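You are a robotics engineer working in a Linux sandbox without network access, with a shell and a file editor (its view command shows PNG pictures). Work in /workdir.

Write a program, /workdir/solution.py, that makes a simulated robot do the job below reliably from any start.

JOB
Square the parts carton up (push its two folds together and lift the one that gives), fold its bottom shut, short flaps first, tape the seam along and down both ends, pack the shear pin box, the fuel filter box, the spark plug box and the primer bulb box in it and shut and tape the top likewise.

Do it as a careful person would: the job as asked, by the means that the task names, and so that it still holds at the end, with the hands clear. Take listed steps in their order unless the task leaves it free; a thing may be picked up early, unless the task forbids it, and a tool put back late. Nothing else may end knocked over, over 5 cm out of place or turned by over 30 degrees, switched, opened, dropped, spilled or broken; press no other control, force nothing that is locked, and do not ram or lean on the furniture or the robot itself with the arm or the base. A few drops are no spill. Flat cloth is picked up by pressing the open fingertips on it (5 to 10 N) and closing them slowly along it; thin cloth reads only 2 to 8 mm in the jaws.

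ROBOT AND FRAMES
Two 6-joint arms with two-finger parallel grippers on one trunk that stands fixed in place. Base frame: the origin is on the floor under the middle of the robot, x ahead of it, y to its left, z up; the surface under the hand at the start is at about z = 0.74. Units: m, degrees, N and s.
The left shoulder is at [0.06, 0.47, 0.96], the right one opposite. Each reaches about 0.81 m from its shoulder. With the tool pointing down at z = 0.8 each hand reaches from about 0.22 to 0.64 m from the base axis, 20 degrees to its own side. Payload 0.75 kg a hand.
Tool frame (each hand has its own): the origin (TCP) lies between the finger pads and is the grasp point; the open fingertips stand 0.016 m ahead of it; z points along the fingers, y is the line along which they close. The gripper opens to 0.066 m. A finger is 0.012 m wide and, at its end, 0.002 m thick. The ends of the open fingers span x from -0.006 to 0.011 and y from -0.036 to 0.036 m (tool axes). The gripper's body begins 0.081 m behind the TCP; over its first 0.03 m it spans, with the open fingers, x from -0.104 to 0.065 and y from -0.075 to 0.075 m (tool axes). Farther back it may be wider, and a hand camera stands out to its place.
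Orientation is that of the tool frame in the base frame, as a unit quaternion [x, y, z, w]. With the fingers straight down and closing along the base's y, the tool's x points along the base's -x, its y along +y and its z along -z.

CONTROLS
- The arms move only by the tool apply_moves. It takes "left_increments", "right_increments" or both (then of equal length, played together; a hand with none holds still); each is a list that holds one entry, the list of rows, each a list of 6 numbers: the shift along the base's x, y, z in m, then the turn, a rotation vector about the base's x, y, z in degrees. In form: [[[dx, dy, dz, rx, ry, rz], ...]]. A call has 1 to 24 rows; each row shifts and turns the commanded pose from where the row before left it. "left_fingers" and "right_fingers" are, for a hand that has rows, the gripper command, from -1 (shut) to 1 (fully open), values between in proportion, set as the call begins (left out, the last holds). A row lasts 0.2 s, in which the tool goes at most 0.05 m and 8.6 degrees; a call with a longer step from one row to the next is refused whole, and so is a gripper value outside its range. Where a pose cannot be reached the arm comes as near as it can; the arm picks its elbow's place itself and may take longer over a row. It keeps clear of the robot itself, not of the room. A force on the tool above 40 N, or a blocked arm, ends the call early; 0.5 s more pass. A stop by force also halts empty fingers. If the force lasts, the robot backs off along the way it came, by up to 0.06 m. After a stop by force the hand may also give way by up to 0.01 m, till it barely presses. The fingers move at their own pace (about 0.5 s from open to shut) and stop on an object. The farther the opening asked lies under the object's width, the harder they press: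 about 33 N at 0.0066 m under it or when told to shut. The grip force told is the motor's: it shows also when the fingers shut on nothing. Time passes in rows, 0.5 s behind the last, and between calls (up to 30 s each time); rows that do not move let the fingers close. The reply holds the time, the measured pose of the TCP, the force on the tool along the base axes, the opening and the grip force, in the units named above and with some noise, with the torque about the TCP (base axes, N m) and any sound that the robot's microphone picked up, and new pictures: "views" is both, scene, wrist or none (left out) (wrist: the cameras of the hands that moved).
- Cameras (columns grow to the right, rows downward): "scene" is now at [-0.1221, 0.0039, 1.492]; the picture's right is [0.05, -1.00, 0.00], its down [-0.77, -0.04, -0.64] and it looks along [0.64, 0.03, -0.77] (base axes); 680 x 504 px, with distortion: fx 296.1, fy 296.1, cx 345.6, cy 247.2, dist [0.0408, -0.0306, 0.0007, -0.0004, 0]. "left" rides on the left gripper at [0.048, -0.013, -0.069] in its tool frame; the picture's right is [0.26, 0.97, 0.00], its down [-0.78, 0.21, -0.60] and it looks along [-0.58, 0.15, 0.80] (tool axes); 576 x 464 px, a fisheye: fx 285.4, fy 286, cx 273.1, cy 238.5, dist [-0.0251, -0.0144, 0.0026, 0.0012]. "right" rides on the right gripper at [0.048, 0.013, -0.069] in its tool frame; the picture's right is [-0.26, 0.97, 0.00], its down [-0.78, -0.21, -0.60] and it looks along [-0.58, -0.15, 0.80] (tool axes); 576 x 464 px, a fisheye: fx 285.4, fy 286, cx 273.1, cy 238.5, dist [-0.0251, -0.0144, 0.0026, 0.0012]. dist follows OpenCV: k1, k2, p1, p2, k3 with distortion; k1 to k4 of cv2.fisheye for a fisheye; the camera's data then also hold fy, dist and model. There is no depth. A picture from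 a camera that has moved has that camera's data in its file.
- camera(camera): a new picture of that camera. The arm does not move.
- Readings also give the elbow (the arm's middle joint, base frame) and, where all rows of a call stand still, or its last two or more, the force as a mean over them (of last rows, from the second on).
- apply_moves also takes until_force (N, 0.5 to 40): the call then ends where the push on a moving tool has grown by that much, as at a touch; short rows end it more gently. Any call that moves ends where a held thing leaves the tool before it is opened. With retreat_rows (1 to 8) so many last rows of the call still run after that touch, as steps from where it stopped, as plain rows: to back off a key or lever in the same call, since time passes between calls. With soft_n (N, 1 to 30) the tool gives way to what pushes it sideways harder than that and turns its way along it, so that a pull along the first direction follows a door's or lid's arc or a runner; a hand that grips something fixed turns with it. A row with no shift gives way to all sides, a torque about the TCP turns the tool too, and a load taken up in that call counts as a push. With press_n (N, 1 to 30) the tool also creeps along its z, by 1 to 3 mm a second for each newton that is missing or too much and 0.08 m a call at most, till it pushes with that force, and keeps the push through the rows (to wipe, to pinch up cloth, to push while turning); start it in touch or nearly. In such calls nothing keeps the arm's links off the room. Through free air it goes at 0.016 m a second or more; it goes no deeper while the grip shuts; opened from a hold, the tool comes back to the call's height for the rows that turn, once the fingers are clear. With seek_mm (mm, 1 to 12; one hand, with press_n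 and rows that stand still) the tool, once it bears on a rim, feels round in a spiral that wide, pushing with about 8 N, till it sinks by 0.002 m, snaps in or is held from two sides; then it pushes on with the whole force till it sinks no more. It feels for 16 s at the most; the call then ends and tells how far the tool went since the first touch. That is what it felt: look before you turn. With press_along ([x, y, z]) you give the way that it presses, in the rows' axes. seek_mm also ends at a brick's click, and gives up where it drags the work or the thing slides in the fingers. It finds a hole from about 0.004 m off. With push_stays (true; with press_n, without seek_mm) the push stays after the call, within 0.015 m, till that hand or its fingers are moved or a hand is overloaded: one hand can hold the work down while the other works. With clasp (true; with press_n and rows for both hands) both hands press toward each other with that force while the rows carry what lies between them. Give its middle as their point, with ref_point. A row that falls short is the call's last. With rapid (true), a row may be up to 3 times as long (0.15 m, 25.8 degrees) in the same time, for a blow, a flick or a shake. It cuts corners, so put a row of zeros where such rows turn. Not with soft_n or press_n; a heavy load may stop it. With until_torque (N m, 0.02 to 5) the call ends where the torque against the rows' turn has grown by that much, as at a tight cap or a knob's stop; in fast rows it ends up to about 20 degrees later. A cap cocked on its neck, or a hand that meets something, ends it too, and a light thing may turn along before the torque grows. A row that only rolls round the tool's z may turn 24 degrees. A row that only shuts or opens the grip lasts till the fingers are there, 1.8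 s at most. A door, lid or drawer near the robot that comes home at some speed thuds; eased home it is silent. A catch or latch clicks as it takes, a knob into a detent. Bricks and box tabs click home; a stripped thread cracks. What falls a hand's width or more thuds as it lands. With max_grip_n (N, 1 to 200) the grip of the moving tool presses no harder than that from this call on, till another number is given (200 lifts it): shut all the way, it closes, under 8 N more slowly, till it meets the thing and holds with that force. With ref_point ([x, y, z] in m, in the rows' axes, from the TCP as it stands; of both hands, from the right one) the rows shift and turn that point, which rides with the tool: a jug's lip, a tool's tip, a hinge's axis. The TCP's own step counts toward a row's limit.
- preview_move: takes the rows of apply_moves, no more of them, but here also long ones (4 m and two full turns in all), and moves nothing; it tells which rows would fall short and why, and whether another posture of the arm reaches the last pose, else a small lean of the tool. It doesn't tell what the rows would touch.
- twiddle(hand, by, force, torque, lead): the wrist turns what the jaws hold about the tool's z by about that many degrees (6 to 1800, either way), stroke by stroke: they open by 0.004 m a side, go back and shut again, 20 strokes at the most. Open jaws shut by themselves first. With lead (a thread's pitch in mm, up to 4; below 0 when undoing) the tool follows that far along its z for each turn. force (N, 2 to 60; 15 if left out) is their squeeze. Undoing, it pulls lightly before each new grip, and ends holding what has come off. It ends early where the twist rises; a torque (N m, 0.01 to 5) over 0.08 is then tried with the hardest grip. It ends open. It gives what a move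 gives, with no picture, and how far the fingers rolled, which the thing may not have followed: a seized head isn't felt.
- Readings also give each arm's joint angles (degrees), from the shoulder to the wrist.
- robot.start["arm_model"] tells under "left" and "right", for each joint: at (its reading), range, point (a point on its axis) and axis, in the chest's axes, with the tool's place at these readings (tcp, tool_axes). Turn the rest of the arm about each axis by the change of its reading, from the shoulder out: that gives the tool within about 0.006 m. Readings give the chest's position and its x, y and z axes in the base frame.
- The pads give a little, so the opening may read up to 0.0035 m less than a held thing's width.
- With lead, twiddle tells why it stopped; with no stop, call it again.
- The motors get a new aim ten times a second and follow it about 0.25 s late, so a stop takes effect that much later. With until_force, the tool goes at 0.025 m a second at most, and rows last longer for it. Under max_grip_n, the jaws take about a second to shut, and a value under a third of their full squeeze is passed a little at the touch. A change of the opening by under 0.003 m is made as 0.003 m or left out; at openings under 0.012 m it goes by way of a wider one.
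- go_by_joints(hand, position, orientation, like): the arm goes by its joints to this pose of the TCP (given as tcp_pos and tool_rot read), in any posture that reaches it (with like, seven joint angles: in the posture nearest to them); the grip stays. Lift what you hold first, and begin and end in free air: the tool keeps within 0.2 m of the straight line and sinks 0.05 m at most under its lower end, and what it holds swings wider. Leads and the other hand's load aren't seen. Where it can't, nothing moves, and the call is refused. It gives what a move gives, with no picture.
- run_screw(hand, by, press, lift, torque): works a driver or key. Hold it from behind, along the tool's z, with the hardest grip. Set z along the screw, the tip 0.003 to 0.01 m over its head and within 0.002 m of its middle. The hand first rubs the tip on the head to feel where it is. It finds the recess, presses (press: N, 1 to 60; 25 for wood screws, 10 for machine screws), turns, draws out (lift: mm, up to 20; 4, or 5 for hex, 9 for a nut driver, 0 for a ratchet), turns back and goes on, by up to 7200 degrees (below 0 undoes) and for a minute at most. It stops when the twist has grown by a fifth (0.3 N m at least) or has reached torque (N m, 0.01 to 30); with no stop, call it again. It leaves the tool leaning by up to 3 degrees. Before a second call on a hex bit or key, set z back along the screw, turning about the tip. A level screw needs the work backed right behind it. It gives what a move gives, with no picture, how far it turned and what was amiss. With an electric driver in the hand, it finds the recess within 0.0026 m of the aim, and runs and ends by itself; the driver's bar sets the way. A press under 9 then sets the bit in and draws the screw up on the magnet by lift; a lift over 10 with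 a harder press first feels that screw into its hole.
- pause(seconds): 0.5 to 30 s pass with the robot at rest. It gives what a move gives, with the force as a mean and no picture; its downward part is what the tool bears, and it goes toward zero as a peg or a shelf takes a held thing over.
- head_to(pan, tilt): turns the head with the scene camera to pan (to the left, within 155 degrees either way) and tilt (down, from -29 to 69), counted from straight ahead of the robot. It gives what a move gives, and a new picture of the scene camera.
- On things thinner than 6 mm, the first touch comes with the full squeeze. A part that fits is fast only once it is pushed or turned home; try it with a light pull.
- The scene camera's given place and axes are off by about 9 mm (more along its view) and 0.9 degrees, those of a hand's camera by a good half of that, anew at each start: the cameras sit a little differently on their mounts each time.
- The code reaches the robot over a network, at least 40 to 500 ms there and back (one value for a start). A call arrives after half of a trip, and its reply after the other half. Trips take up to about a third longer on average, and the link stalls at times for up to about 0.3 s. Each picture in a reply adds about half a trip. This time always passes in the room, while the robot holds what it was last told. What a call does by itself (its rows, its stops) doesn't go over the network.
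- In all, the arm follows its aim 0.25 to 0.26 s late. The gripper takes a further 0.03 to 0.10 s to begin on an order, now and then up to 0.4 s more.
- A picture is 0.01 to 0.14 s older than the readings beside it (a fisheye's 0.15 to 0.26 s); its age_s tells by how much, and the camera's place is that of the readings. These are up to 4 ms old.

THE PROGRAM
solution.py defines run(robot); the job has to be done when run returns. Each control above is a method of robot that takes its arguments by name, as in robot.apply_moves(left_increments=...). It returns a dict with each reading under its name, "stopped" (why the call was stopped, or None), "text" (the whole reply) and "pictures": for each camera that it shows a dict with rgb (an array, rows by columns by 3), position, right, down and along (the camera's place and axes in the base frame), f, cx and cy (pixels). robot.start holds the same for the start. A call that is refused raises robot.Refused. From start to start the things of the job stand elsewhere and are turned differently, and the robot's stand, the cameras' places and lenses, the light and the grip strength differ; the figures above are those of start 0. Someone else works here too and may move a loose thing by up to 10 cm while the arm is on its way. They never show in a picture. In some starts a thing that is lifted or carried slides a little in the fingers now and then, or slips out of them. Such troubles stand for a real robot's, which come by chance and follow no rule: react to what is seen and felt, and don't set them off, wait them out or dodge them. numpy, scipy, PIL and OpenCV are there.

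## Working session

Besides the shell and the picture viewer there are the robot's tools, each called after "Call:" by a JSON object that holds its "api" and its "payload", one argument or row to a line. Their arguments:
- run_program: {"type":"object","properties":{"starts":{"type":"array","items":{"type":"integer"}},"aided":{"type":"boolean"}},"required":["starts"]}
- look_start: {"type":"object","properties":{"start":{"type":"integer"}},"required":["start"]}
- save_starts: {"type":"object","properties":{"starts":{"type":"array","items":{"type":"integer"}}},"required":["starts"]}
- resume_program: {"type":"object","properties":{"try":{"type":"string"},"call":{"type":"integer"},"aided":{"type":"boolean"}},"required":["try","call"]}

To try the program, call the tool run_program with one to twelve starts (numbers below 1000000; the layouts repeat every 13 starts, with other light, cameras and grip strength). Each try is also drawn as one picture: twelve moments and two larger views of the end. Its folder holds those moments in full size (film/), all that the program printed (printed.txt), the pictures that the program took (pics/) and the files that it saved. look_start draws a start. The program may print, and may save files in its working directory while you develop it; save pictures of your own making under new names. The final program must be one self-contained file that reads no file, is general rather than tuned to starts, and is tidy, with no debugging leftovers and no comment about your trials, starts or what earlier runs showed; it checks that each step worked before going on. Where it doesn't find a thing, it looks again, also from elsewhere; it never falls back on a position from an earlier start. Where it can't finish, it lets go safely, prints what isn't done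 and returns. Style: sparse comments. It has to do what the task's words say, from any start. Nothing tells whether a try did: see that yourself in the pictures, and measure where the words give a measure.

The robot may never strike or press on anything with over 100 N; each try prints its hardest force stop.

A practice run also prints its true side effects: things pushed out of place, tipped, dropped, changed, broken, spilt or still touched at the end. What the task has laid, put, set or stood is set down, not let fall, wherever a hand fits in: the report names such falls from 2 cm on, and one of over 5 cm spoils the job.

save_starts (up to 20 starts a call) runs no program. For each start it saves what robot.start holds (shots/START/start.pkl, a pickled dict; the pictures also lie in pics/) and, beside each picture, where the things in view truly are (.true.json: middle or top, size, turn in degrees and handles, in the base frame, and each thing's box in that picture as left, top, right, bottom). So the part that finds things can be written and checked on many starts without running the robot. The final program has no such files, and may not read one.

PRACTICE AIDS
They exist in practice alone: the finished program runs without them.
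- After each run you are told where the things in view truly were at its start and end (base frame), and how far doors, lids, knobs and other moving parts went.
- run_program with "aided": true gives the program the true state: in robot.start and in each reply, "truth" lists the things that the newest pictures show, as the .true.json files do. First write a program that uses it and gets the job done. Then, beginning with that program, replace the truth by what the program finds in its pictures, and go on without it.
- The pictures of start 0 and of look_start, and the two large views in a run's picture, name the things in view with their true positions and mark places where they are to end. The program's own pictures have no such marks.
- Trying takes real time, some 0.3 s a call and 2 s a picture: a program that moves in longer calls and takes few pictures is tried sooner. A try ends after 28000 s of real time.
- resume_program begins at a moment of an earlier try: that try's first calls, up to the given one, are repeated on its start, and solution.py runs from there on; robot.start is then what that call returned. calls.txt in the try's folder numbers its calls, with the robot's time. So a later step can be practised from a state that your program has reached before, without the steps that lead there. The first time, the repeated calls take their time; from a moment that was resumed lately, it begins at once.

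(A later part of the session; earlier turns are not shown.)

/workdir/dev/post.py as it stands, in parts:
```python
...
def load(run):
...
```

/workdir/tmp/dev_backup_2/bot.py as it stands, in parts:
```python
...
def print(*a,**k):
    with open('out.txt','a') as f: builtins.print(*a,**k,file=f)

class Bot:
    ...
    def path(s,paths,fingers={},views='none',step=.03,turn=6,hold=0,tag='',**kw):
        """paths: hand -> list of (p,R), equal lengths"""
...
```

View /workdir/tmp/packed.png

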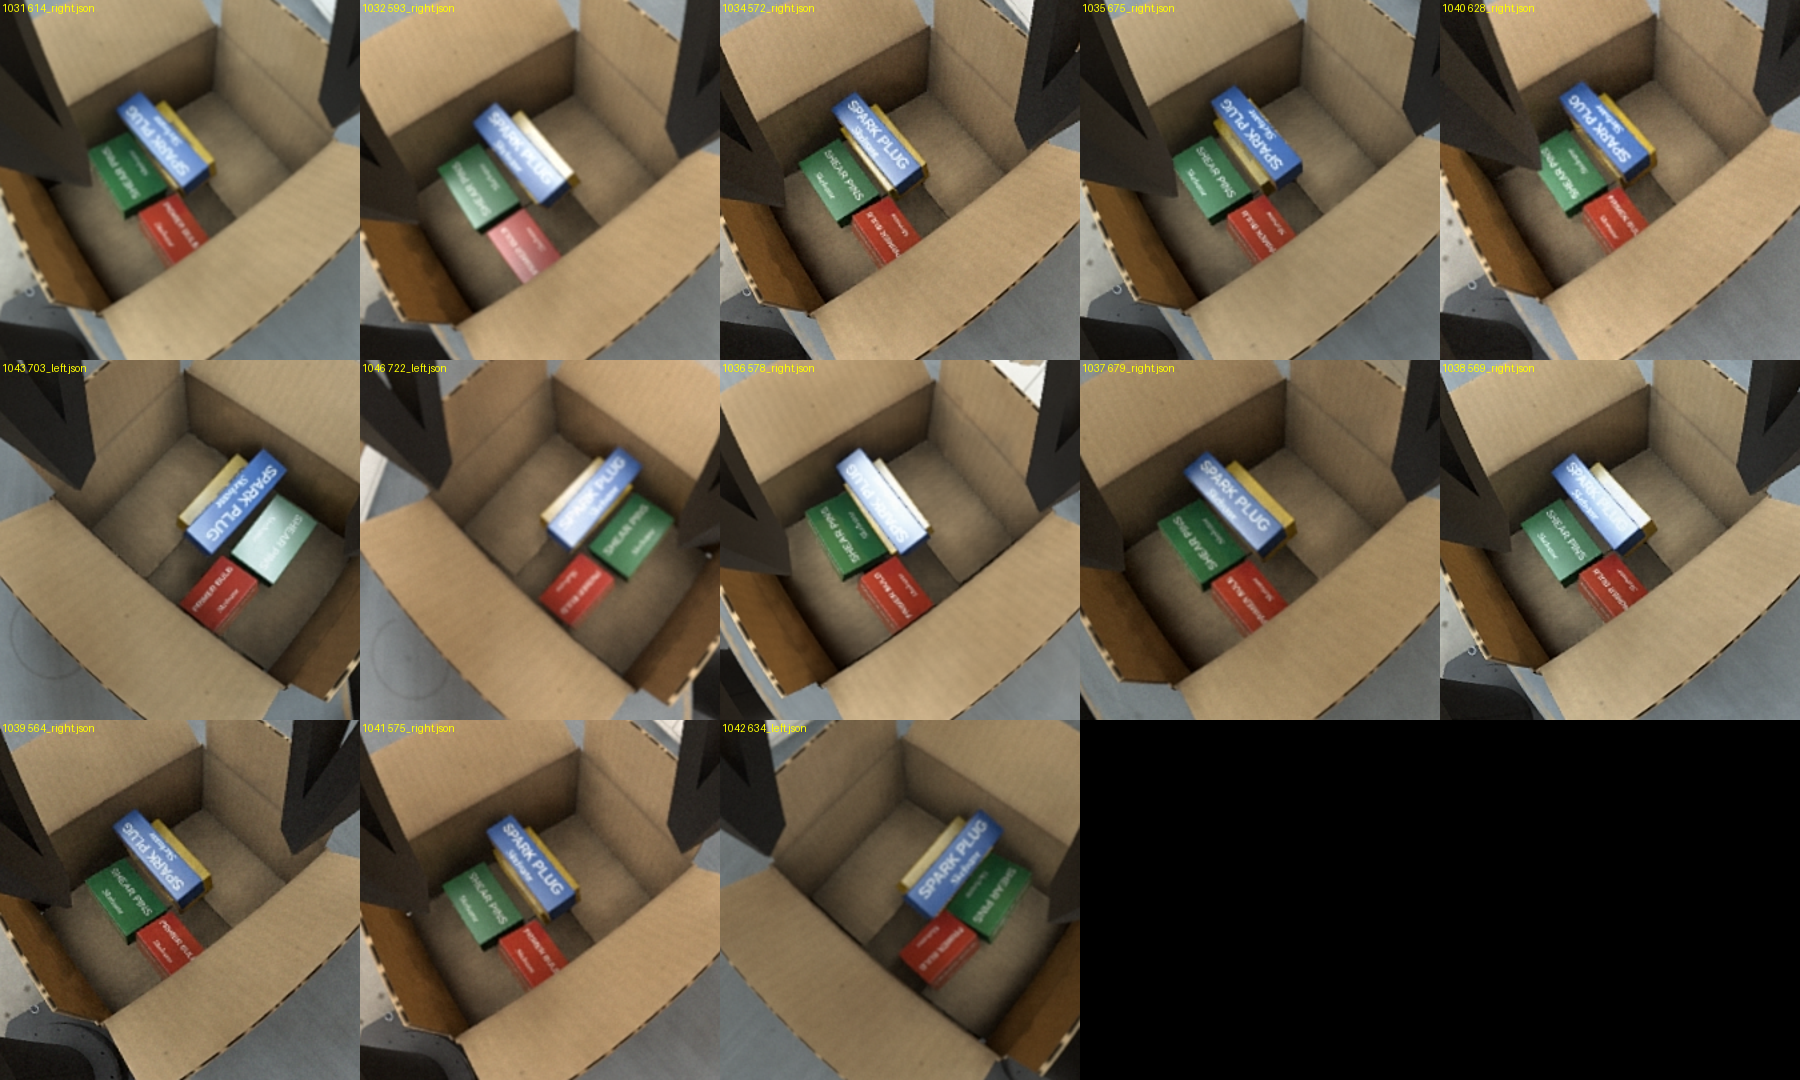

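```bash
cd /workdir; python3 - <<'E'
import glob,os,json,numpy as np
for d in ['runs/118_start1036','runs/118_start1037','runs/117_start1031','runs/117_start1040']:
    L=open(d+'/calls.txt').read().splitlines()
    P=[l for l in L if 'pause' in l]; print(d,P)
    J={int(os.path.basename(f).split('_')[0]):f for f in glob.glob(d+'/pics/*.json')}
    for l in P:
        n=int(l.split()[0]); 
        print('  ',[ (k,os.path.basename(J[k])[:-5].split('_')[1],np.round(json.load(open(J[k]))['position'],2).tolist()) for k in sorted(J) if n-22<k<n+45][:6])
E
```

```text
runs/118_start1036 ['5 7.1 s pause', '9 12.1 s pause', '13 18.6 s pause', '17 25.7 s pause', '22 35.0 s pause', '26 40.9 s pause', '31 49.7 s pause', '35 54.9 s pause', '39 62.7 s pause', '43 68.4 s pause', '47 104.2 s pause', '51 111.9 s pause', '59 127.6 s pause', '68 143.6 s pause', '71 149.3 s pause', '75 157.3 s pause', '88 179.8 s pause', '96 194.0 s pause', '99 198.3 s pause', '104 209.6 s pause', '117 235.4 s pause', '124 248.2 s pause', '127 253.2 s pause', '131 261.2 s pause', '141 281.2 s pause', '151 299.1 s pause', '154 305.5 s pause', '158 311.4 s pause', '168 330.1 s pause', '171 336.1 s pause', '180 359.2 s pause', '184 363.0 s pause', '207 420.1 s pause', '224 453.8 s pause', '238 480.8 s pause', '256 521.4 s pause', '271 550.3 s pause', '288 590.2 s pause', '292 597.3 s pause', '296 606.3 s pause', '358 748.7 s pause', '362 755.2 s pause', '366 765.9 s pause', '379 800.7 s pause', '391 826.5 s pause', '395 834.5 s pause', '399 841.7 s pause', '413 868.1 s pause', '423 887.2 s pause', '426 893.1 s pause', '430 898.9 s pause', '434 906.2 s pause', '446 928.5 s pause', '455 946.1 s pause', '458 950.5 s pause', '462 956.7 s pause', '466 964.2 s pause', '478 987.3 s pause', '488 1005.4 s pause', '491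 1009.9 s pause', '496 1020.3 s pause', '500 1028.3 s pause', '514 1055.6 s pause', '524 1074.5 s pause', '527 1080.3 s pause', '546 1117.4 s pause', '563 1157.2 s pause', '580 1197.4 s pause', '584 1204.5 s pause', '588 1213.4 s pause', '596 1228.5 s pause', '603 1243.8 s pause', '607 1252.2 s pause', '667 1390.2 s pause', '671 1397.0 s pause', '675 1407.6 s pause', '678 1414.8 s pause', '682 1421.2 s pause', '693 1441.1 s pause']
   [(0, 'right', [0.33, -0.18, 1.1]), (7, 'left', [0.24, 0.43, 1.15]), (8, 'right', [0.24, -0.43, 1.16]), (12, 'left', [0.23, 0.43, 1.15]), (13, 'right', [0.23, -0.43, 1.15]), (17, 'left', [0.3, 0.2, 1.09])]
   [(0, 'right', [0.33, -0.18, 1.1]), (7, 'left', [0.24, 0.43, 1.15]), (8, 'right', [0.24, -0.43, 1.16]), (12, 'left', [0.23, 0.43, 1.15]), (13, 'right', [0.23, -0.43, 1.15]), (17, 'left', [0.3, 0.2, 1.09])]
   [(0, 'right', [0.33, -0.18, 1.1]), (7, 'left', [0.24, 0.43, 1.15]), (8, 'right', [0.24, -0.43, 1.16]), (12, 'left', [0.23, 0.43, 1.15]), (13, 'right', [0.23, -0.43, 1.15]), (17, 'left', [0.3, 0.2, 1.09])]
   [(0, 'right', [0.33, -0.18, 1.1]), (7, 'left', [0.24, 0.43, 1.15]), (8, 'right', [0.24, -0.43, 1.16]), (12, 'left', [0.23, 0.43, 1.15]), (13, 'right', [0.23, -0.43, 1.15]), (17, 'left', [0.3, 0.2, 1.09])]
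   [(7, 'left', [0.24, 0.43, 1.15]), (8, 'right', [0.24, -0.43, 1.16]), (12, 'left', [0.23, 0.43, 1.15]), (13, 'right', [0.23, -0.43, 1.15]), (17, 'left', [0.3, 0.2, 1.09]), (18, 'right', [0.3, -0.2, 1.09])]
   [(7, 'left', [0.24, 0.43, 1.15]), (8, 'right', [0.24, -0.43, 1.16]), (12, 'left', [0.23, 0.43, 1.15]), (13, 'right', [0.23, -0.43, 1.15]), (17, 'left', [0.3, 0.2, 1.09]), (18, 'right', [0.3, -0.2, 1.09])]
   [(12, 'left', [0.23, 0.43, 1.15]), (13, 'right', [0.23, -0.43, 1.15]), (17, 'left', [0.3, 0.2, 1.09]), (18, 'right', [0.3, -0.2, 1.09]), (22, 'left', [0.4, 0.4, 1.19]), (23, 'right', [0.4, -0.4, 1.19])]
   [(17, 'left', [0.3, 0.2, 1.09]), (18, 'right', [0.3, -0.2, 1.09]), (22, 'left', [0.4, 0.4, 1.19]), (23, 'right', [0.4, -0.4, 1.19]), (28, 'left', [0.38, 0.12, 1.14]), (29, 'right', [0.38, -0.12, 1.14])]
   [(18, 'right', [0.3, -0.2, 1.09]), (22, 'left', [0.4, 0.4, 1.19]), (23, 'right', [0.4, -0.4, 1.19]), (28, 'left', [0.38, 0.12, 1.14]), (29, 'right', [0.38, -0.12, 1.14]), (33, 'left', [0.26, 0.19, 1.19])]
   [(22, 'left', [0.4, 0.4, 1.19]), (23, 'right', [0.4, -0.4, 1.19]), (28, 'left', [0.38, 0.12, 1.14]), (29, 'right', [0.38, -0.12, 1.14]), (33, 'left', [0.26, 0.19, 1.19]), (34, 'right', [0.26, -0.19, 1.19])]
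   [(28, 'left', [0.38, 0.12, 1.14]), (29, 'right', [0.38, -0.12, 1.14]), (33, 'left', [0.26, 0.19, 1.19]), (34, 'right', [0.26, -0.19, 1.19]), (39, 'left', [0.2, 0.31, 1.18]), (40, 'right', [0.2, -0.32, 1.18])]
   [(33, 'left', [0.26, 0.19, 1.19]), (34, 'right', [0.26, -0.19, 1.19]), (39, 'left', [0.2, 0.31, 1.18]), (40, 'right', [0.2, -0.32, 1.18]), (44, 'left', [0.3, 0.13, 1.11]), (45, 'right', [0.3, -0.13, 1.11])]
   [(39, 'left', [0.2, 0.31, 1.18]), (40, 'right', [0.2, -0.32, 1.18]), (44, 'left', [0.3, 0.13, 1.11]), (45, 'right', [0.3, -0.13, 1.11]), (49, 'left', [0.41, 0.23, 1.11]), (50, 'right', [0.41, -0.23, 1.11])]
   [(49, 'left', [0.41, 0.23, 1.11]), (50, 'right', [0.41, -0.23, 1.11]), (54, 'left', [0.38, 0.32, 1.14]), (55, 'right', [0.38, -0.32, 1.14]), (59, 'right', [0.23, -0.43, 1.03]), (64, 'right', [0.38, -0.3, 0.87])]
   [(50, 'right', [0.41, -0.23, 1.11]), (54, 'left', [0.38, 0.32, 1.14]), (55, 'right', [0.38, -0.32, 1.14]), (59, 'right', [0.23, -0.43, 1.03]), (64, 'right', [0.38, -0.3, 0.87]), (74, 'right', [0.35, -0.54, 0.92])]
   [(54, 'left', [0.38, 0.32, 1.14]), (55, 'right', [0.38, -0.32, 1.14]), (59, 'right', [0.23, -0.43, 1.03]), (64, 'right', [0.38, -0.3, 0.87]), (74, 'right', [0.35, -0.54, 0.92]), (85, 'right', [0.16, -0.54, 1.03])]
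   [(74, 'right', [0.35, -0.54, 0.92]), (85, 'right', [0.16, -0.54, 1.03]), (89, 'left', [0.23, 0.41, 1.03]), (94, 'left', [0.38, 0.2, 0.88]), (109, 'left', [0.33, 0.33, 0.92]), (118, 'left', [0.19, 0.46, 1.04])]
   [(85, 'right', [0.16, -0.54, 1.03]), (89, 'left', [0.23, 0.41, 1.03]), (94, 'left', [0.38, 0.2, 0.88]), (109, 'left', [0.33, 0.33, 0.92]), (118, 'left', [0.19, 0.46, 1.04]), (122, 'left', [0.15, 0.42, 1.03])]
   [(85, 'right', [0.16, -0.54, 1.03]), (89, 'left', [0.23, 0.41, 1.03]), (94, 'left', [0.38, 0.2, 0.88]), (109, 'left', [0.33, 0.33, 0.92]), (118, 'left', [0.19, 0.46, 1.04]), (122, 'left', [0.15, 0.42, 1.03])]
   [(85, 'right', [0.16, -0.54, 1.03]), (89, 'left', [0.23, 0.41, 1.03]), (94, 'left', [0.38, 0.2, 0.88]), (109, 'left', [0.33, 0.33, 0.92]), (118, 'left', [0.19, 0.46, 1.04]), (122, 'left', [0.15, 0.42, 1.03])]
   [(109, 'left', [0.33, 0.33, 0.92]), (118, 'left', [0.19, 0.46, 1.04]), (122, 'left', [0.15, 0.42, 1.03]), (128, 'left', [0.31, 0.22, 0.87]), (143, 'left', [0.25, 0.28, 0.91]), (151, 'left', [0.15, 0.44, 1.03])]
   [(109, 'left', [0.33, 0.33, 0.92]), (118, 'left', [0.19, 0.46, 1.04]), (122, 'left', [0.15, 0.42, 1.03]), (128, 'left', [0.31, 0.22, 0.87]), (143, 'left', [0.25, 0.28, 0.91]), (151, 'left', [0.15, 0.44, 1.03])]
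   [(109, 'left', [0.33, 0.33, 0.92]), (118, 'left', [0.19, 0.46, 1.04]), (122, 'left', [0.15, 0.42, 1.03]), (128, 'left', [0.31, 0.22, 0.87]), (143, 'left', [0.25, 0.28, 0.91]), (151, 'left', [0.15, 0.44, 1.03])]
   [(118, 'left', [0.19, 0.46, 1.04]), (122, 'left', [0.15, 0.42, 1.03]), (128, 'left', [0.31, 0.22, 0.87]), (143, 'left', [0.25, 0.28, 0.91]), (151, 'left', [0.15, 0.44, 1.03]), (154, 'right', [0.13, -0.47, 1.04])]
   [(122, 'left', [0.15, 0.42, 1.03]), (128, 'left', [0.31, 0.22, 0.87]), (143, 'left', [0.25, 0.28, 0.91]), (151, 'left', [0.15, 0.44, 1.03]), (154, 'right', [0.13, -0.47, 1.04]), (159, 'right', [0.28, -0.35, 0.88])]
   [(143, 'left', [0.25, 0.28, 0.91]), (151, 'left', [0.15, 0.44, 1.03]), (154, 'right', [0.13, -0.47, 1.04]), (159, 'right', [0.28, -0.35, 0.88]), (170, 'right', [0.26, -0.6, 0.92]), (181, 'right', [0.08, -0.53, 1.04])]
   [(143, 'left', [0.25, 0.28, 0.91]), (151, 'left', [0.15, 0.44, 1.03]), (154, 'right', [0.13, -0.47, 1.04]), (159, 'right', [0.28, -0.35, 0.88]), (170, 'right', [0.26, -0.6, 0.92]), (181, 'right', [0.08, -0.53, 1.04])]
   [(143, 'left', [0.25, 0.28, 0.91]), (151, 'left', [0.15, 0.44, 1.03]), (154, 'right', [0.13, -0.47, 1.04]), (159, 'right', [0.28, -0.35, 0.88]), (170, 'right', [0.26, -0.6, 0.92]), (181, 'right', [0.08, -0.53, 1.04])]
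   [(151, 'left', [0.15, 0.44, 1.03]), (154, 'right', [0.13, -0.47, 1.04]), (159, 'right', [0.28, -0.35, 0.88]), (170, 'right', [0.26, -0.6, 0.92]), (181, 'right', [0.08, -0.53, 1.04]), (184, 'right', [0.27, -0.48, 1.05])]
   [(151, 'left', [0.15, 0.44, 1.03]), (154, 'right', [0.13, -0.47, 1.04]), (159, 'right', [0.28, -0.35, 0.88]), (170, 'right', [0.26, -0.6, 0.92]), (181, 'right', [0.08, -0.53, 1.04]), (184, 'right', [0.27, -0.48, 1.05])]
   [(159, 'right', [0.28, -0.35, 0.88]), (170, 'right', [0.26, -0.6, 0.92]), (181, 'right', [0.08, -0.53, 1.04]), (184, 'right', [0.27, -0.48, 1.05]), (189, 'right', [0.31, -0.42, 0.87]), (200, 'right', [0.28, -0.48, 1.05])]
   [(170, 'right', [0.26, -0.6, 0.92]), (181, 'right', [0.08, -0.53, 1.04]), (184, 'right', [0.27, -0.48, 1.05]), (189, 'right', [0.31, -0.42, 0.87]), (200, 'right', [0.28, -0.48, 1.05]), (203, 'left', [0.27, 0.17, 1.02])]
   [(189, 'right', [0.31, -0.42, 0.87]), (200, 'right', [0.28, -0.48, 1.05]), (203, 'left', [0.27, 0.17, 1.02]), (204, 'right', [0.25, -0.25, 1.02]), (213, 'left', [0.34, 0.16, 1.02]), (214, 'right', [0.33, -0.22, 1.02])]
   [(203, 'left', [0.27, 0.17, 1.02]), (204, 'right', [0.25, -0.25, 1.02]), (213, 'left', [0.34, 0.16, 1.02]), (214, 'right', [0.33, -0.22, 1.02]), (218, 'left', [0.33, 0.17, 1.02]), (219, 'right', [0.32, -0.22, 1.02])]
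   [(218, 'left', [0.33, 0.17, 1.02]), (219, 'right', [0.32, -0.22, 1.02]), (243, 'left', [0.33, 0.19, 1.07]), (244, 'right', [0.32, -0.2, 1.08]), (262, 'left', [0.29, 0.2, 1.14]), (263, 'right', [0.29, -0.2, 1.14])]
   [(243, 'left', [0.33, 0.19, 1.07]), (244, 'right', [0.32, -0.2, 1.08]), (262, 'left', [0.29, 0.2, 1.14]), (263, 'right', [0.29, -0.2, 1.14]), (277, 'left', [0.29, 0.2, 1.13]), (278, 'right', [0.29, -0.21, 1.14])]
   [(262, 'left', [0.29, 0.2, 1.14]), (263, 'right', [0.29, -0.2, 1.14]), (277, 'left', [0.29, 0.2, 1.13]), (278, 'right', [0.29, -0.21, 1.14]), (296, 'left', [0.3, 0.2, 1.13]), (297, 'right', [0.29, -0.21, 1.13])]
   [(277, 'left', [0.29, 0.2, 1.13]), (278, 'right', [0.29, -0.21, 1.14]), (296, 'left', [0.3, 0.2, 1.13]), (297, 'right', [0.29, -0.21, 1.13]), (312, 'left', [0.28, 0.2, 1.13]), (313, 'right', [0.27, -0.22, 1.14])]
   [(277, 'left', [0.29, 0.2, 1.13]), (278, 'right', [0.29, -0.21, 1.14]), (296, 'left', [0.3, 0.2, 1.13]), (297, 'right', [0.29, -0.21, 1.13]), (312, 'left', [0.28, 0.2, 1.13]), (313, 'right', [0.27, -0.22, 1.14])]
   [(277, 'left', [0.29, 0.2, 1.13]), (278, 'right', [0.29, -0.21, 1.14]), (296, 'left', [0.3, 0.2, 1.13]), (297, 'right', [0.29, -0.21, 1.13]), (312, 'left', [0.28, 0.2, 1.13]), (313, 'right', [0.27, -0.22, 1.14])]
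   [(339, 'right', [0.42, -0.4, 0.89])]
   [(405, 'left', [0.28, 0.2, 1.13]), (406, 'right', [0.27, -0.21, 1.14])]
   [(405, 'left', [0.28, 0.2, 1.13]), (406, 'right', [0.27, -0.21, 1.14]), (409, 'right', [0.53, -0.17, 0.98])]
   [(405, 'left', [0.28, 0.2, 1.13]), (406, 'right', [0.27, -0.21, 1.14]), (409, 'right', [0.53, -0.17, 0.98]), (413, 'right', [0.13, 0.1, 1.01])]
   [(405, 'left', [0.28, 0.2, 1.13]), (406, 'right', [0.27, -0.21, 1.14]), (409, 'right', [0.53, -0.17, 0.98]), (413, 'right', [0.13, 0.1, 1.01]), (427, 'left', [0.28, 0.21, 1.06]), (428, 'right', [0.27, -0.21, 1.07])]
   [(405, 'left', [0.28, 0.2, 1.13]), (406, 'right', [0.27, -0.21, 1.14]), (409, 'right', [0.53, -0.17, 0.98]), (413, 'right', [0.13, 0.1, 1.01]), (427, 'left', [0.28, 0.21, 1.06]), (428, 'right', [0.27, -0.21, 1.07])]
   [(405, 'left', [0.28, 0.2, 1.13]), (406, 'right', [0.27, -0.21, 1.14]), (409, 'right', [0.53, -0.17, 0.98]), (413, 'right', [0.13, 0.1, 1.01]), (427, 'left', [0.28, 0.21, 1.06]), (428, 'right', [0.27, -0.21, 1.07])]
   [(405, 'left', [0.28, 0.2, 1.13]), (406, 'right', [0.27, -0.21, 1.14]), (409, 'right', [0.53, -0.17, 0.98]), (413, 'right', [0.13, 0.1, 1.01]), (427, 'left', [0.28, 0.21, 1.06]), (428, 'right', [0.27, -0.21, 1.07])]
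   [(405, 'left', [0.28, 0.2, 1.13]), (406, 'right', [0.27, -0.21, 1.14]), (409, 'right', [0.53, -0.17, 0.98]), (413, 'right', [0.13, 0.1, 1.01]), (427, 'left', [0.28, 0.21, 1.06]), (428, 'right', [0.27, -0.21, 1.07])]
   [(405, 'left', [0.28, 0.2, 1.13]), (406, 'right', [0.27, -0.21, 1.14]), (409, 'right', [0.53, -0.17, 0.98]), (413, 'right', [0.13, 0.1, 1.01]), (427, 'left', [0.28, 0.21, 1.06]), (428, 'right', [0.27, -0.21, 1.07])]
   [(409, 'right', [0.53, -0.17, 0.98]), (413, 'right', [0.13, 0.1, 1.01]), (427, 'left', [0.28, 0.21, 1.06]), (428, 'right', [0.27, -0.21, 1.07]), (440, 'left', [0.28, 0.2, 1.07]), (441, 'right', [0.28, -0.21, 1.07])]
   [(413, 'right', [0.13, 0.1, 1.01]), (427, 'left', [0.28, 0.21, 1.06]), (428, 'right', [0.27, -0.21, 1.07]), (440, 'left', [0.28, 0.2, 1.07]), (441, 'right', [0.28, -0.21, 1.07]), (444, 'right', [0.16, -0.54, 1.03])]
   [(427, 'left', [0.28, 0.21, 1.06]), (428, 'right', [0.27, -0.21, 1.07]), (440, 'left', [0.28, 0.2, 1.07]), (441, 'right', [0.28, -0.21, 1.07]), (444, 'right', [0.16, -0.54, 1.03]), (448, 'right', [0.33, -0.55, 0.87])]
   [(440, 'left', [0.28, 0.2, 1.07]), (441, 'right', [0.28, -0.21, 1.07]), (444, 'right', [0.16, -0.54, 1.03]), (448, 'right', [0.33, -0.55, 0.87]), (463, 'right', [0.33, -0.05, 0.99]), (473, 'right', [0.32, -0.07, 1.08])]
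   [(440, 'left', [0.28, 0.2, 1.07]), (441, 'right', [0.28, -0.21, 1.07]), (444, 'right', [0.16, -0.54, 1.03]), (448, 'right', [0.33, -0.55, 0.87]), (463, 'right', [0.33, -0.05, 0.99]), (473, 'right', [0.32, -0.07, 1.08])]
   [(441, 'right', [0.28, -0.21, 1.07]), (444, 'right', [0.16, -0.54, 1.03]), (448, 'right', [0.33, -0.55, 0.87]), (463, 'right', [0.33, -0.05, 0.99]), (473, 'right', [0.32, -0.07, 1.08]), (476, 'left', [0.28, 0.21, 1.07])]
   [(448, 'right', [0.33, -0.55, 0.87]), (463, 'right', [0.33, -0.05, 0.99]), (473, 'right', [0.32, -0.07, 1.08]), (476, 'left', [0.28, 0.21, 1.07]), (477, 'right', [0.27, -0.21, 1.07]), (480, 'left', [0.19, 0.45, 1.03])]
   [(463, 'right', [0.33, -0.05, 0.99]), (473, 'right', [0.32, -0.07, 1.08]), (476, 'left', [0.28, 0.21, 1.07]), (477, 'right', [0.27, -0.21, 1.07]), (480, 'left', [0.19, 0.45, 1.03]), (485, 'left', [0.32, 0.33, 0.88])]
   [(473, 'right', [0.32, -0.07, 1.08]), (476, 'left', [0.28, 0.21, 1.07]), (477, 'right', [0.27, -0.21, 1.07]), (480, 'left', [0.19, 0.45, 1.03]), (485, 'left', [0.32, 0.33, 0.88]), (497, 'left', [0.38, 0.09, 1.01])]
   [(473, 'right', [0.32, -0.07, 1.08]), (476, 'left', [0.28, 0.21, 1.07]), (477, 'right', [0.27, -0.21, 1.07]), (480, 'left', [0.19, 0.45, 1.03]), (485, 'left', [0.32, 0.33, 0.88]), (497, 'left', [0.38, 0.09, 1.01])]
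   [(476, 'left', [0.28, 0.21, 1.07]), (477, 'right', [0.27, -0.21, 1.07]), (480, 'left', [0.19, 0.45, 1.03]), (485, 'left', [0.32, 0.33, 0.88]), (497, 'left', [0.38, 0.09, 1.01]), (506, 'left', [0.31, 0.1, 1.06])]
   [(480, 'left', [0.19, 0.45, 1.03]), (485, 'left', [0.32, 0.33, 0.88]), (497, 'left', [0.38, 0.09, 1.01]), (506, 'left', [0.31, 0.1, 1.06]), (509, 'left', [0.28, 0.2, 1.06]), (511, 'right', [0.27, -0.21, 1.07])]
   [(497, 'left', [0.38, 0.09, 1.01]), (506, 'left', [0.31, 0.1, 1.06]), (509, 'left', [0.28, 0.2, 1.06]), (511, 'right', [0.27, -0.21, 1.07]), (514, 'left', [0.16, 0.44, 1.03]), (518, 'left', [0.25, 0.28, 0.87])]
   [(506, 'left', [0.31, 0.1, 1.06]), (509, 'left', [0.28, 0.2, 1.06]), (511, 'right', [0.27, -0.21, 1.07]), (514, 'left', [0.16, 0.44, 1.03]), (518, 'left', [0.25, 0.28, 0.87]), (530, 'left', [0.37, 0.08, 1.0])]
   [(506, 'left', [0.31, 0.1, 1.06]), (509, 'left', [0.28, 0.2, 1.06]), (511, 'right', [0.27, -0.21, 1.07]), (514, 'left', [0.16, 0.44, 1.03]), (518, 'left', [0.25, 0.28, 0.87]), (530, 'left', [0.37, 0.08, 1.0])]
< truncated lines 67-272 >
...1.14]), (55, 'right', [0.38, -0.32, 1.14]), (59, 'right', [0.18, -0.43, 1.03]), (64, 'right', [0.35, -0.21, 0.87])]
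   [(54, 'left', [0.37, 0.32, 1.14]), (55, 'right', [0.38, -0.32, 1.14]), (59, 'right', [0.18, -0.43, 1.03]), (64, 'right', [0.35, -0.21, 0.87]), (78, 'right', [0.3, -0.55, 0.91]), (87, 'right', [0.11, -0.54, 1.03])]
   [(59, 'right', [0.18, -0.43, 1.03]), (64, 'right', [0.35, -0.21, 0.87]), (78, 'right', [0.3, -0.55, 0.91]), (87, 'right', [0.11, -0.54, 1.03]), (91, 'left', [0.37, 0.33, 1.03]), (96, 'left', [0.51, 0.21, 0.88])]
   [(64, 'right', [0.35, -0.21, 0.87]), (78, 'right', [0.3, -0.55, 0.91]), (87, 'right', [0.11, -0.54, 1.03]), (91, 'left', [0.37, 0.33, 1.03]), (96, 'left', [0.51, 0.21, 0.88]), (105, 'left', [0.51, 0.29, 0.93])]
   [(78, 'right', [0.3, -0.55, 0.91]), (87, 'right', [0.11, -0.54, 1.03]), (91, 'left', [0.37, 0.33, 1.03]), (96, 'left', [0.51, 0.21, 0.88]), (105, 'left', [0.51, 0.29, 0.93]), (117, 'left', [0.36, 0.4, 1.03])]
   [(78, 'right', [0.3, -0.55, 0.91]), (87, 'right', [0.11, -0.54, 1.03]), (91, 'left', [0.37, 0.33, 1.03]), (96, 'left', [0.51, 0.21, 0.88]), (105, 'left', [0.51, 0.29, 0.93]), (117, 'left', [0.36, 0.4, 1.03])]
   [(87, 'right', [0.11, -0.54, 1.03]), (91, 'left', [0.37, 0.33, 1.03]), (96, 'left', [0.51, 0.21, 0.88]), (105, 'left', [0.51, 0.29, 0.93]), (117, 'left', [0.36, 0.4, 1.03]), (120, 'left', [0.19, 0.39, 1.03])]
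   [(91, 'left', [0.37, 0.33, 1.03]), (96, 'left', [0.51, 0.21, 0.88]), (105, 'left', [0.51, 0.29, 0.93]), (117, 'left', [0.36, 0.4, 1.03]), (120, 'left', [0.19, 0.39, 1.03]), (125, 'left', [0.28, 0.2, 0.87])]
   [(105, 'left', [0.51, 0.29, 0.93]), (117, 'left', [0.36, 0.4, 1.03]), (120, 'left', [0.19, 0.39, 1.03]), (125, 'left', [0.28, 0.2, 0.87]), (136, 'left', [0.27, 0.33, 0.92]), (145, 'left', [0.14, 0.46, 1.03])]
   [(105, 'left', [0.51, 0.29, 0.93]), (117, 'left', [0.36, 0.4, 1.03]), (120, 'left', [0.19, 0.39, 1.03]), (125, 'left', [0.28, 0.2, 0.87]), (136, 'left', [0.27, 0.33, 0.92]), (145, 'left', [0.14, 0.46, 1.03])]
   [(117, 'left', [0.36, 0.4, 1.03]), (120, 'left', [0.19, 0.39, 1.03]), (125, 'left', [0.28, 0.2, 0.87]), (136, 'left', [0.27, 0.33, 0.92]), (145, 'left', [0.14, 0.46, 1.03]), (149, 'right', [0.43, -0.3, 1.03])]
   [(120, 'left', [0.19, 0.39, 1.03]), (125, 'left', [0.28, 0.2, 0.87]), (136, 'left', [0.27, 0.33, 0.92]), (145, 'left', [0.14, 0.46, 1.03]), (149, 'right', [0.43, -0.3, 1.03]), (153, 'right', [0.58, -0.23, 0.84])]
   [(136, 'left', [0.27, 0.33, 0.92]), (145, 'left', [0.14, 0.46, 1.03]), (149, 'right', [0.43, -0.3, 1.03]), (153, 'right', [0.58, -0.23, 0.84]), (168, 'right', [0.51, -0.59, 0.89]), (179, 'right', [0.36, -0.6, 1.03])]
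   [(136, 'left', [0.27, 0.33, 0.92]), (145, 'left', [0.14, 0.46, 1.03]), (149, 'right', [0.43, -0.3, 1.03]), (153, 'right', [0.58, -0.23, 0.84]), (168, 'right', [0.51, -0.59, 0.89]), (179, 'right', [0.36, -0.6, 1.03])]
   [(136, 'left', [0.27, 0.33, 0.92]), (145, 'left', [0.14, 0.46, 1.03]), (149, 'right', [0.43, -0.3, 1.03]), (153, 'right', [0.58, -0.23, 0.84]), (168, 'right', [0.51, -0.59, 0.89]), (179, 'right', [0.36, -0.6, 1.03])]
   [(145, 'left', [0.14, 0.46, 1.03]), (149, 'right', [0.43, -0.3, 1.03]), (153, 'right', [0.58, -0.23, 0.84]), (168, 'right', [0.51, -0.59, 0.89]), (179, 'right', [0.36, -0.6, 1.03]), (182, 'right', [0.23, -0.48, 1.05])]
   [(149, 'right', [0.43, -0.3, 1.03]), (153, 'right', [0.58, -0.23, 0.84]), (168, 'right', [0.51, -0.59, 0.89]), (179, 'right', [0.36, -0.6, 1.03]), (182, 'right', [0.23, -0.48, 1.05]), (186, 'right', [0.27, -0.44, 0.87])]
   [(168, 'right', [0.51, -0.59, 0.89]), (179, 'right', [0.36, -0.6, 1.03]), (182, 'right', [0.23, -0.48, 1.05]), (186, 'right', [0.27, -0.44, 0.87]), (196, 'right', [0.23, -0.48, 1.05]), (200, 'left', [0.27, 0.18, 1.02])]
   [(168, 'right', [0.51, -0.59, 0.89]), (179, 'right', [0.36, -0.6, 1.03]), (182, 'right', [0.23, -0.48, 1.05]), (186, 'right', [0.27, -0.44, 0.87]), (196, 'right', [0.23, -0.48, 1.05]), (200, 'left', [0.27, 0.18, 1.02])]
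   [(186, 'right', [0.27, -0.44, 0.87]), (196, 'right', [0.23, -0.48, 1.05]), (200, 'left', [0.27, 0.18, 1.02]), (201, 'right', [0.25, -0.25, 1.02]), (212, 'left', [0.32, 0.18, 1.02]), (213, 'right', [0.31, -0.22, 1.02])]
   [(200, 'left', [0.27, 0.18, 1.02]), (201, 'right', [0.25, -0.25, 1.02]), (212, 'left', [0.32, 0.18, 1.02]), (213, 'right', [0.31, -0.22, 1.02]), (216, 'left', [0.32, 0.18, 1.02]), (217, 'right', [0.31, -0.22, 1.02])]
   [(216, 'left', [0.32, 0.18, 1.02]), (217, 'right', [0.31, -0.22, 1.02]), (241, 'left', [0.32, 0.2, 1.07]), (242, 'right', [0.31, -0.21, 1.07]), (257, 'left', [0.29, 0.21, 1.14]), (258, 'right', [0.29, -0.2, 1.14])]
   [(241, 'left', [0.32, 0.2, 1.07]), (242, 'right', [0.31, -0.21, 1.07]), (257, 'left', [0.29, 0.21, 1.14]), (258, 'right', [0.29, -0.2, 1.14]), (272, 'left', [0.29, 0.21, 1.14]), (273, 'right', [0.29, -0.2, 1.14])]
   [(257, 'left', [0.29, 0.21, 1.14]), (258, 'right', [0.29, -0.2, 1.14]), (272, 'left', [0.29, 0.21, 1.14]), (273, 'right', [0.29, -0.2, 1.14]), (290, 'left', [0.29, 0.22, 1.13]), (291, 'right', [0.29, -0.2, 1.14])]
   [(272, 'left', [0.29, 0.21, 1.14]), (273, 'right', [0.29, -0.2, 1.14]), (290, 'left', [0.29, 0.22, 1.13]), (291, 'right', [0.29, -0.2, 1.14]), (304, 'left', [0.29, 0.17, 1.13]), (305, 'right', [0.27, -0.25, 1.14])]
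   [(272, 'left', [0.29, 0.21, 1.14]), (273, 'right', [0.29, -0.2, 1.14]), (290, 'left', [0.29, 0.22, 1.13]), (291, 'right', [0.29, -0.2, 1.14]), (304, 'left', [0.29, 0.17, 1.13]), (305, 'right', [0.27, -0.25, 1.14])]
   [(272, 'left', [0.29, 0.21, 1.14]), (273, 'right', [0.29, -0.2, 1.14]), (290, 'left', [0.29, 0.22, 1.13]), (291, 'right', [0.29, -0.2, 1.14]), (304, 'left', [0.29, 0.17, 1.13]), (305, 'right', [0.27, -0.25, 1.14])]
   [(330, 'right', [0.38, -0.39, 0.9])]
   [(396, 'left', [0.29, 0.17, 1.13]), (397, 'right', [0.27, -0.25, 1.14])]
   [(396, 'left', [0.29, 0.17, 1.13]), (397, 'right', [0.27, -0.25, 1.14]), (400, 'right', [0.54, -0.24, 0.95])]
   [(396, 'left', [0.29, 0.17, 1.13]), (397, 'right', [0.27, -0.25, 1.14]), (400, 'right', [0.54, -0.24, 0.95]), (404, 'right', [0.17, 0.07, 1.01])]
   [(396, 'left', [0.29, 0.17, 1.13]), (397, 'right', [0.27, -0.25, 1.14]), (400, 'right', [0.54, -0.24, 0.95]), (404, 'right', [0.17, 0.07, 1.01]), (418, 'left', [0.28, 0.22, 1.07]), (419, 'right', [0.29, -0.21, 1.07])]
   [(396, 'left', [0.29, 0.17, 1.13]), (397, 'right', [0.27, -0.25, 1.14]), (400, 'right', [0.54, -0.24, 0.95]), (404, 'right', [0.17, 0.07, 1.01]), (418, 'left', [0.28, 0.22, 1.07]), (419, 'right', [0.29, -0.21, 1.07])]
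   [(396, 'left', [0.29, 0.17, 1.13]), (397, 'right', [0.27, -0.25, 1.14]), (400, 'right', [0.54, -0.24, 0.95]), (404, 'right', [0.17, 0.07, 1.01]), (418, 'left', [0.28, 0.22, 1.07]), (419, 'right', [0.29, -0.21, 1.07])]
   [(396, 'left', [0.29, 0.17, 1.13]), (397, 'right', [0.27, -0.25, 1.14]), (400, 'right', [0.54, -0.24, 0.95]), (404, 'right', [0.17, 0.07, 1.01]), (418, 'left', [0.28, 0.22, 1.07]), (419, 'right', [0.29, -0.21, 1.07])]
   [(396, 'left', [0.29, 0.17, 1.13]), (397, 'right', [0.27, -0.25, 1.14]), (400, 'right', [0.54, -0.24, 0.95]), (404, 'right', [0.17, 0.07, 1.01]), (418, 'left', [0.28, 0.22, 1.07]), (419, 'right', [0.29, -0.21, 1.07])]
   [(397, 'right', [0.27, -0.25, 1.14]), (400, 'right', [0.54, -0.24, 0.95]), (404, 'right', [0.17, 0.07, 1.01]), (418, 'left', [0.28, 0.22, 1.07]), (419, 'right', [0.29, -0.21, 1.07]), (431, 'left', [0.29, 0.21, 1.07])]
   [(404, 'right', [0.17, 0.07, 1.01]), (418, 'left', [0.28, 0.22, 1.07]), (419, 'right', [0.29, -0.21, 1.07]), (431, 'left', [0.29, 0.21, 1.07]), (432, 'right', [0.29, -0.21, 1.07]), (436, 'right', [0.11, -0.54, 1.03])]
   [(418, 'left', [0.28, 0.22, 1.07]), (419, 'right', [0.29, -0.21, 1.07]), (431, 'left', [0.29, 0.21, 1.07]), (432, 'right', [0.29, -0.21, 1.07]), (436, 'right', [0.11, -0.54, 1.03]), (440, 'right', [0.28, -0.56, 0.86])]
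   [(418, 'left', [0.28, 0.22, 1.07]), (419, 'right', [0.29, -0.21, 1.07]), (431, 'left', [0.29, 0.21, 1.07]), (432, 'right', [0.29, -0.21, 1.07]), (436, 'right', [0.11, -0.54, 1.03]), (440, 'right', [0.28, -0.56, 0.86])]
   [(431, 'left', [0.29, 0.21, 1.07]), (432, 'right', [0.29, -0.21, 1.07]), (436, 'right', [0.11, -0.54, 1.03]), (440, 'right', [0.28, -0.56, 0.86]), (455, 'right', [0.34, -0.05, 0.99]), (464, 'right', [0.32, -0.11, 1.07])]
   [(431, 'left', [0.29, 0.21, 1.07]), (432, 'right', [0.29, -0.21, 1.07]), (436, 'right', [0.11, -0.54, 1.03]), (440, 'right', [0.28, -0.56, 0.86]), (455, 'right', [0.34, -0.05, 0.99]), (464, 'right', [0.32, -0.11, 1.07])]
   [(431, 'left', [0.29, 0.21, 1.07]), (432, 'right', [0.29, -0.21, 1.07]), (436, 'right', [0.11, -0.54, 1.03]), (440, 'right', [0.28, -0.56, 0.86]), (455, 'right', [0.34, -0.05, 0.99]), (464, 'right', [0.32, -0.11, 1.07])]
   [(436, 'right', [0.11, -0.54, 1.03]), (440, 'right', [0.28, -0.56, 0.86]), (455, 'right', [0.34, -0.05, 0.99]), (464, 'right', [0.32, -0.11, 1.07]), (467, 'left', [0.28, 0.21, 1.07]), (468, 'right', [0.28, -0.21, 1.07])]
   [(455, 'right', [0.34, -0.05, 0.99]), (464, 'right', [0.32, -0.11, 1.07]), (467, 'left', [0.28, 0.21, 1.07]), (468, 'right', [0.28, -0.21, 1.07]), (471, 'left', [0.36, 0.4, 1.03]), (475, 'left', [0.51, 0.29, 0.89])]
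   [(464, 'right', [0.32, -0.11, 1.07]), (467, 'left', [0.28, 0.21, 1.07]), (468, 'right', [0.28, -0.21, 1.07]), (471, 'left', [0.36, 0.4, 1.03]), (475, 'left', [0.51, 0.29, 0.89]), (495, 'left', [0.33, 0.11, 1.07])]
   [(464, 'right', [0.32, -0.11, 1.07]), (467, 'left', [0.28, 0.21, 1.07]), (468, 'right', [0.28, -0.21, 1.07]), (471, 'left', [0.36, 0.4, 1.03]), (475, 'left', [0.51, 0.29, 0.89]), (495, 'left', [0.33, 0.11, 1.07])]
   [(467, 'left', [0.28, 0.21, 1.07]), (468, 'right', [0.28, -0.21, 1.07]), (471, 'left', [0.36, 0.4, 1.03]), (475, 'left', [0.51, 0.29, 0.89]), (495, 'left', [0.33, 0.11, 1.07]), (498, 'left', [0.28, 0.21, 1.07])]
   [(471, 'left', [0.36, 0.4, 1.03]), (475, 'left', [0.51, 0.29, 0.89]), (495, 'left', [0.33, 0.11, 1.07]), (498, 'left', [0.28, 0.21, 1.07]), (499, 'right', [0.28, -0.21, 1.07]), (502, 'left', [0.35, 0.4, 1.04])]
   [(495, 'left', [0.33, 0.11, 1.07]), (498, 'left', [0.28, 0.21, 1.07]), (499, 'right', [0.28, -0.21, 1.07]), (502, 'left', [0.35, 0.4, 1.04]), (506, 'left', [0.5, 0.29, 0.89]), (521, 'left', [0.39, 0.09, 1.01])]
   [(495, 'left', [0.33, 0.11, 1.07]), (498, 'left', [0.28, 0.21, 1.07]), (499, 'right', [0.28, -0.21, 1.07]), (502, 'left', [0.35, 0.4, 1.04]), (506, 'left', [0.5, 0.29, 0.89]), (521, 'left', [0.39, 0.09, 1.01])]
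   [(495, 'left', [0.33, 0.11, 1.07]), (498, 'left', [0.28, 0.21, 1.07]), (499, 'right', [0.28, -0.21, 1.07]), (502, 'left', [0.35, 0.4, 1.04]), (506, 'left', [0.5, 0.29, 0.89]), (521, 'left', [0.39, 0.09, 1.01])]
   [(495, 'left', [0.33, 0.11, 1.07]), (498, 'left', [0.28, 0.21, 1.07]), (499, 'right', [0.28, -0.21, 1.07]), (502, 'left', [0.35, 0.4, 1.04]), (506, 'left', [0.5, 0.29, 0.89]), (521, 'left', [0.39, 0.09, 1.01])]
   [(499, 'right', [0.28, -0.21, 1.07]), (502, 'left', [0.35, 0.4, 1.04]), (506, 'left', [0.5, 0.29, 0.89]), (521, 'left', [0.39, 0.09, 1.01]), (530, 'left', [0.33, 0.11, 1.07]), (533, 'left', [0.29, 0.21, 1.07])]
   [(521, 'left', [0.39, 0.09, 1.01]), (530, 'left', [0.33, 0.11, 1.07]), (533, 'left', [0.29, 0.21, 1.07]), (534, 'right', [0.28, -0.21, 1.07]), (537, 'left', [0.14, 0.46, 1.03]), (542, 'left', [0.27, 0.33, 0.88])]
   [(521, 'left', [0.39, 0.09, 1.01]), (530, 'left', [0.33, 0.11, 1.07]), (533, 'left', [0.29, 0.21, 1.07]), (534, 'right', [0.28, -0.21, 1.07]), (537, 'left', [0.14, 0.46, 1.03]), (542, 'left', [0.27, 0.33, 0.88])]
   [(530, 'left', [0.33, 0.11, 1.07]), (533, 'left', [0.29, 0.21, 1.07]), (534, 'right', [0.28, -0.21, 1.07]), (537, 'left', [0.14, 0.46, 1.03]), (542, 'left', [0.27, 0.33, 0.88]), (561, 'left', [0.33, 0.11, 1.07])]
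   [(530, 'left', [0.33, 0.11, 1.07]), (533, 'left', [0.29, 0.21, 1.07]), (534, 'right', [0.28, -0.21, 1.07]), (537, 'left', [0.14, 0.46, 1.03]), (542, 'left', [0.27, 0.33, 0.88]), (561, 'left', [0.33, 0.11, 1.07])]
   [(533, 'left', [0.29, 0.21, 1.07]), (534, 'right', [0.28, -0.21, 1.07]), (537, 'left', [0.14, 0.46, 1.03]), (542, 'left', [0.27, 0.33, 0.88]), (561, 'left', [0.33, 0.11, 1.07]), (564, 'left', [0.28, 0.21, 1.07])]
   [(561, 'left', [0.33, 0.11, 1.07]), (564, 'left', [0.28, 0.21, 1.07]), (565, 'right', [0.28, -0.21, 1.07]), (568, 'left', [0.14, 0.46, 1.03]), (573, 'left', [0.26, 0.33, 0.88]), (584, 'left', [0.39, 0.09, 1.0])]
   [(561, 'left', [0.33, 0.11, 1.07]), (564, 'left', [0.28, 0.21, 1.07]), (565, 'right', [0.28, -0.21, 1.07]), (568, 'left', [0.14, 0.46, 1.03]), (573, 'left', [0.26, 0.33, 0.88]), (584, 'left', [0.39, 0.09, 1.0])]
   [(561, 'left', [0.33, 0.11, 1.07]), (564, 'left', [0.28, 0.21, 1.07]), (565, 'right', [0.28, -0.21, 1.07]), (568, 'left', [0.14, 0.46, 1.03]), (573, 'left', [0.26, 0.33, 0.88]), (584, 'left', [0.39, 0.09, 1.0])]
   [(584, 'left', [0.39, 0.09, 1.0]), (594, 'left', [0.33, 0.11, 1.07]), (597, 'left', [0.28, 0.21, 1.07]), (598, 'right', [0.28, -0.21, 1.07]), (601, 'right', [0.36, -0.6, 1.04]), (606, 'right', [0.54, -0.61, 0.88])]
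   [(594, 'left', [0.33, 0.11, 1.07]), (597, 'left', [0.28, 0.21, 1.07]), (598, 'right', [0.28, -0.21, 1.07]), (601, 'right', [0.36, -0.6, 1.04]), (606, 'right', [0.54, -0.61, 0.88]), (618, 'right', [0.35, -0.11, 1.0])]
   [(618, 'right', [0.35, -0.11, 1.0]), (628, 'right', [0.32, -0.11, 1.06]), (631, 'left', [0.28, 0.21, 1.07]), (632, 'right', [0.29, -0.21, 1.07]), (650, 'left', [0.29, 0.17, 1.07]), (651, 'right', [0.27, -0.25, 1.07])]
   [(618, 'right', [0.35, -0.11, 1.0]), (628, 'right', [0.32, -0.11, 1.06]), (631, 'left', [0.28, 0.21, 1.07]), (632, 'right', [0.29, -0.21, 1.07]), (650, 'left', [0.29, 0.17, 1.07]), (651, 'right', [0.27, -0.25, 1.07])]
   [(618, 'right', [0.35, -0.11, 1.0]), (628, 'right', [0.32, -0.11, 1.06]), (631, 'left', [0.28, 0.21, 1.07]), (632, 'right', [0.29, -0.21, 1.07]), (650, 'left', [0.29, 0.17, 1.07]), (651, 'right', [0.27, -0.25, 1.07])]
   [(685, 'right', [0.27, -0.26, 1.07]), (689, 'right', [0.23, -0.48, 1.05]), (693, 'right', [0.4, -0.41, 0.9])]
   [(685, 'right', [0.27, -0.26, 1.07]), (689, 'right', [0.23, -0.48, 1.05]), (693, 'right', [0.4, -0.41, 0.9])]
   [(685, 'right', [0.27, -0.26, 1.07]), (689, 'right', [0.23, -0.48, 1.05]), (693, 'right', [0.4, -0.41, 0.9])]
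   [(685, 'right', [0.27, -0.26, 1.07]), (689, 'right', [0.23, -0.48, 1.05]), (693, 'right', [0.4, -0.41, 0.9])]
   [(689, 'right', [0.23, -0.48, 1.05]), (693, 'right', [0.4, -0.41, 0.9]), (752, 'left', [0.29, 0.16, 1.06]), (753, 'right', [0.26, -0.27, 1.07])]
   [(752, 'left', [0.29, 0.16, 1.06]), (753, 'right', [0.26, -0.27, 1.07]), (756, 'right', [0.55, -0.24, 0.9]), (761, 'right', [0.17, 0.06, 0.93]), (764, 'right', [0.23, -0.48, 1.04])]
```

View /workdir/runs/118_start1036/film.png

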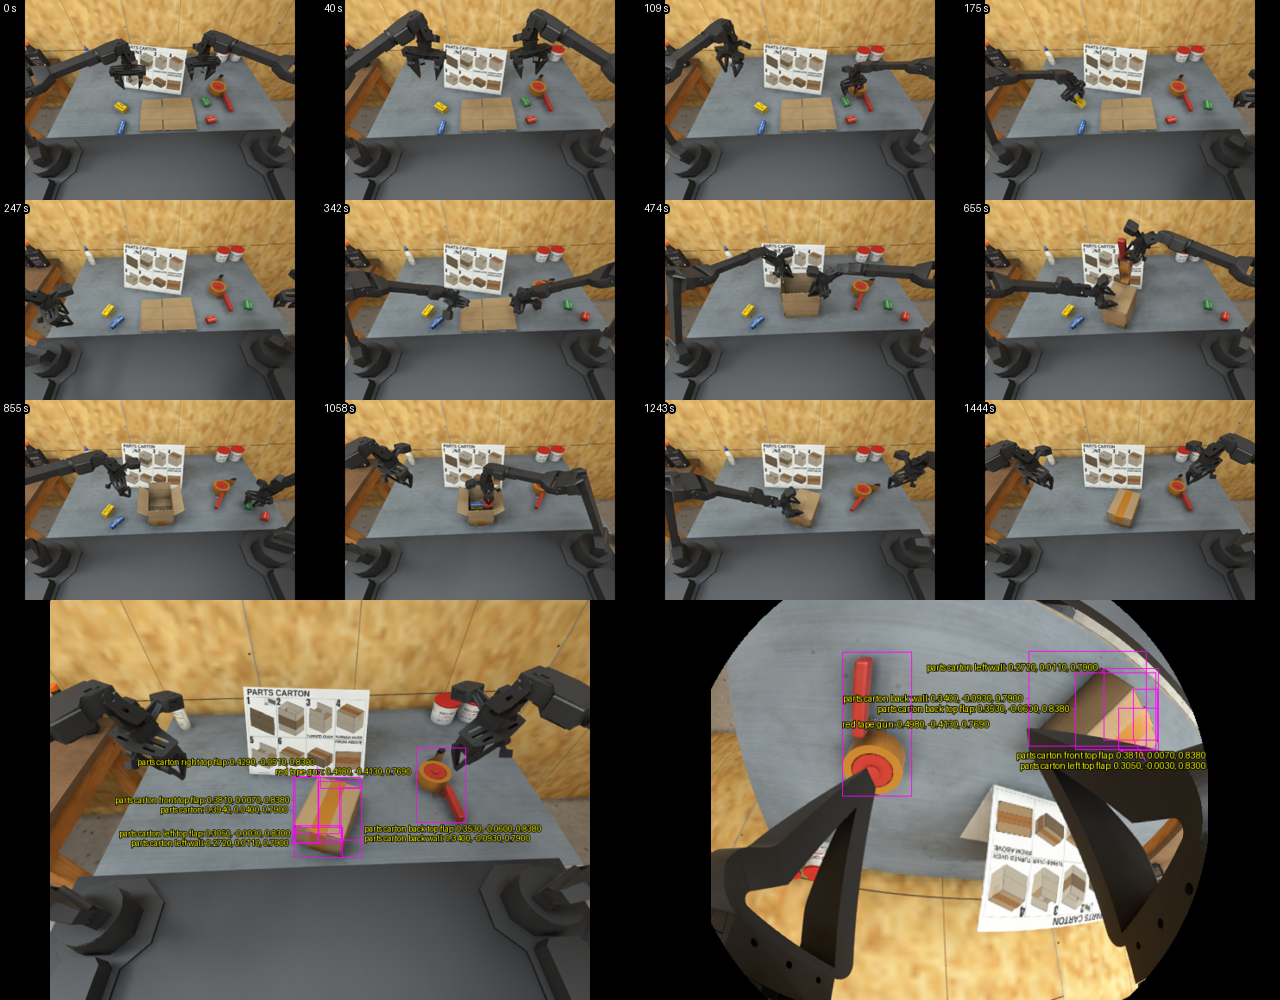

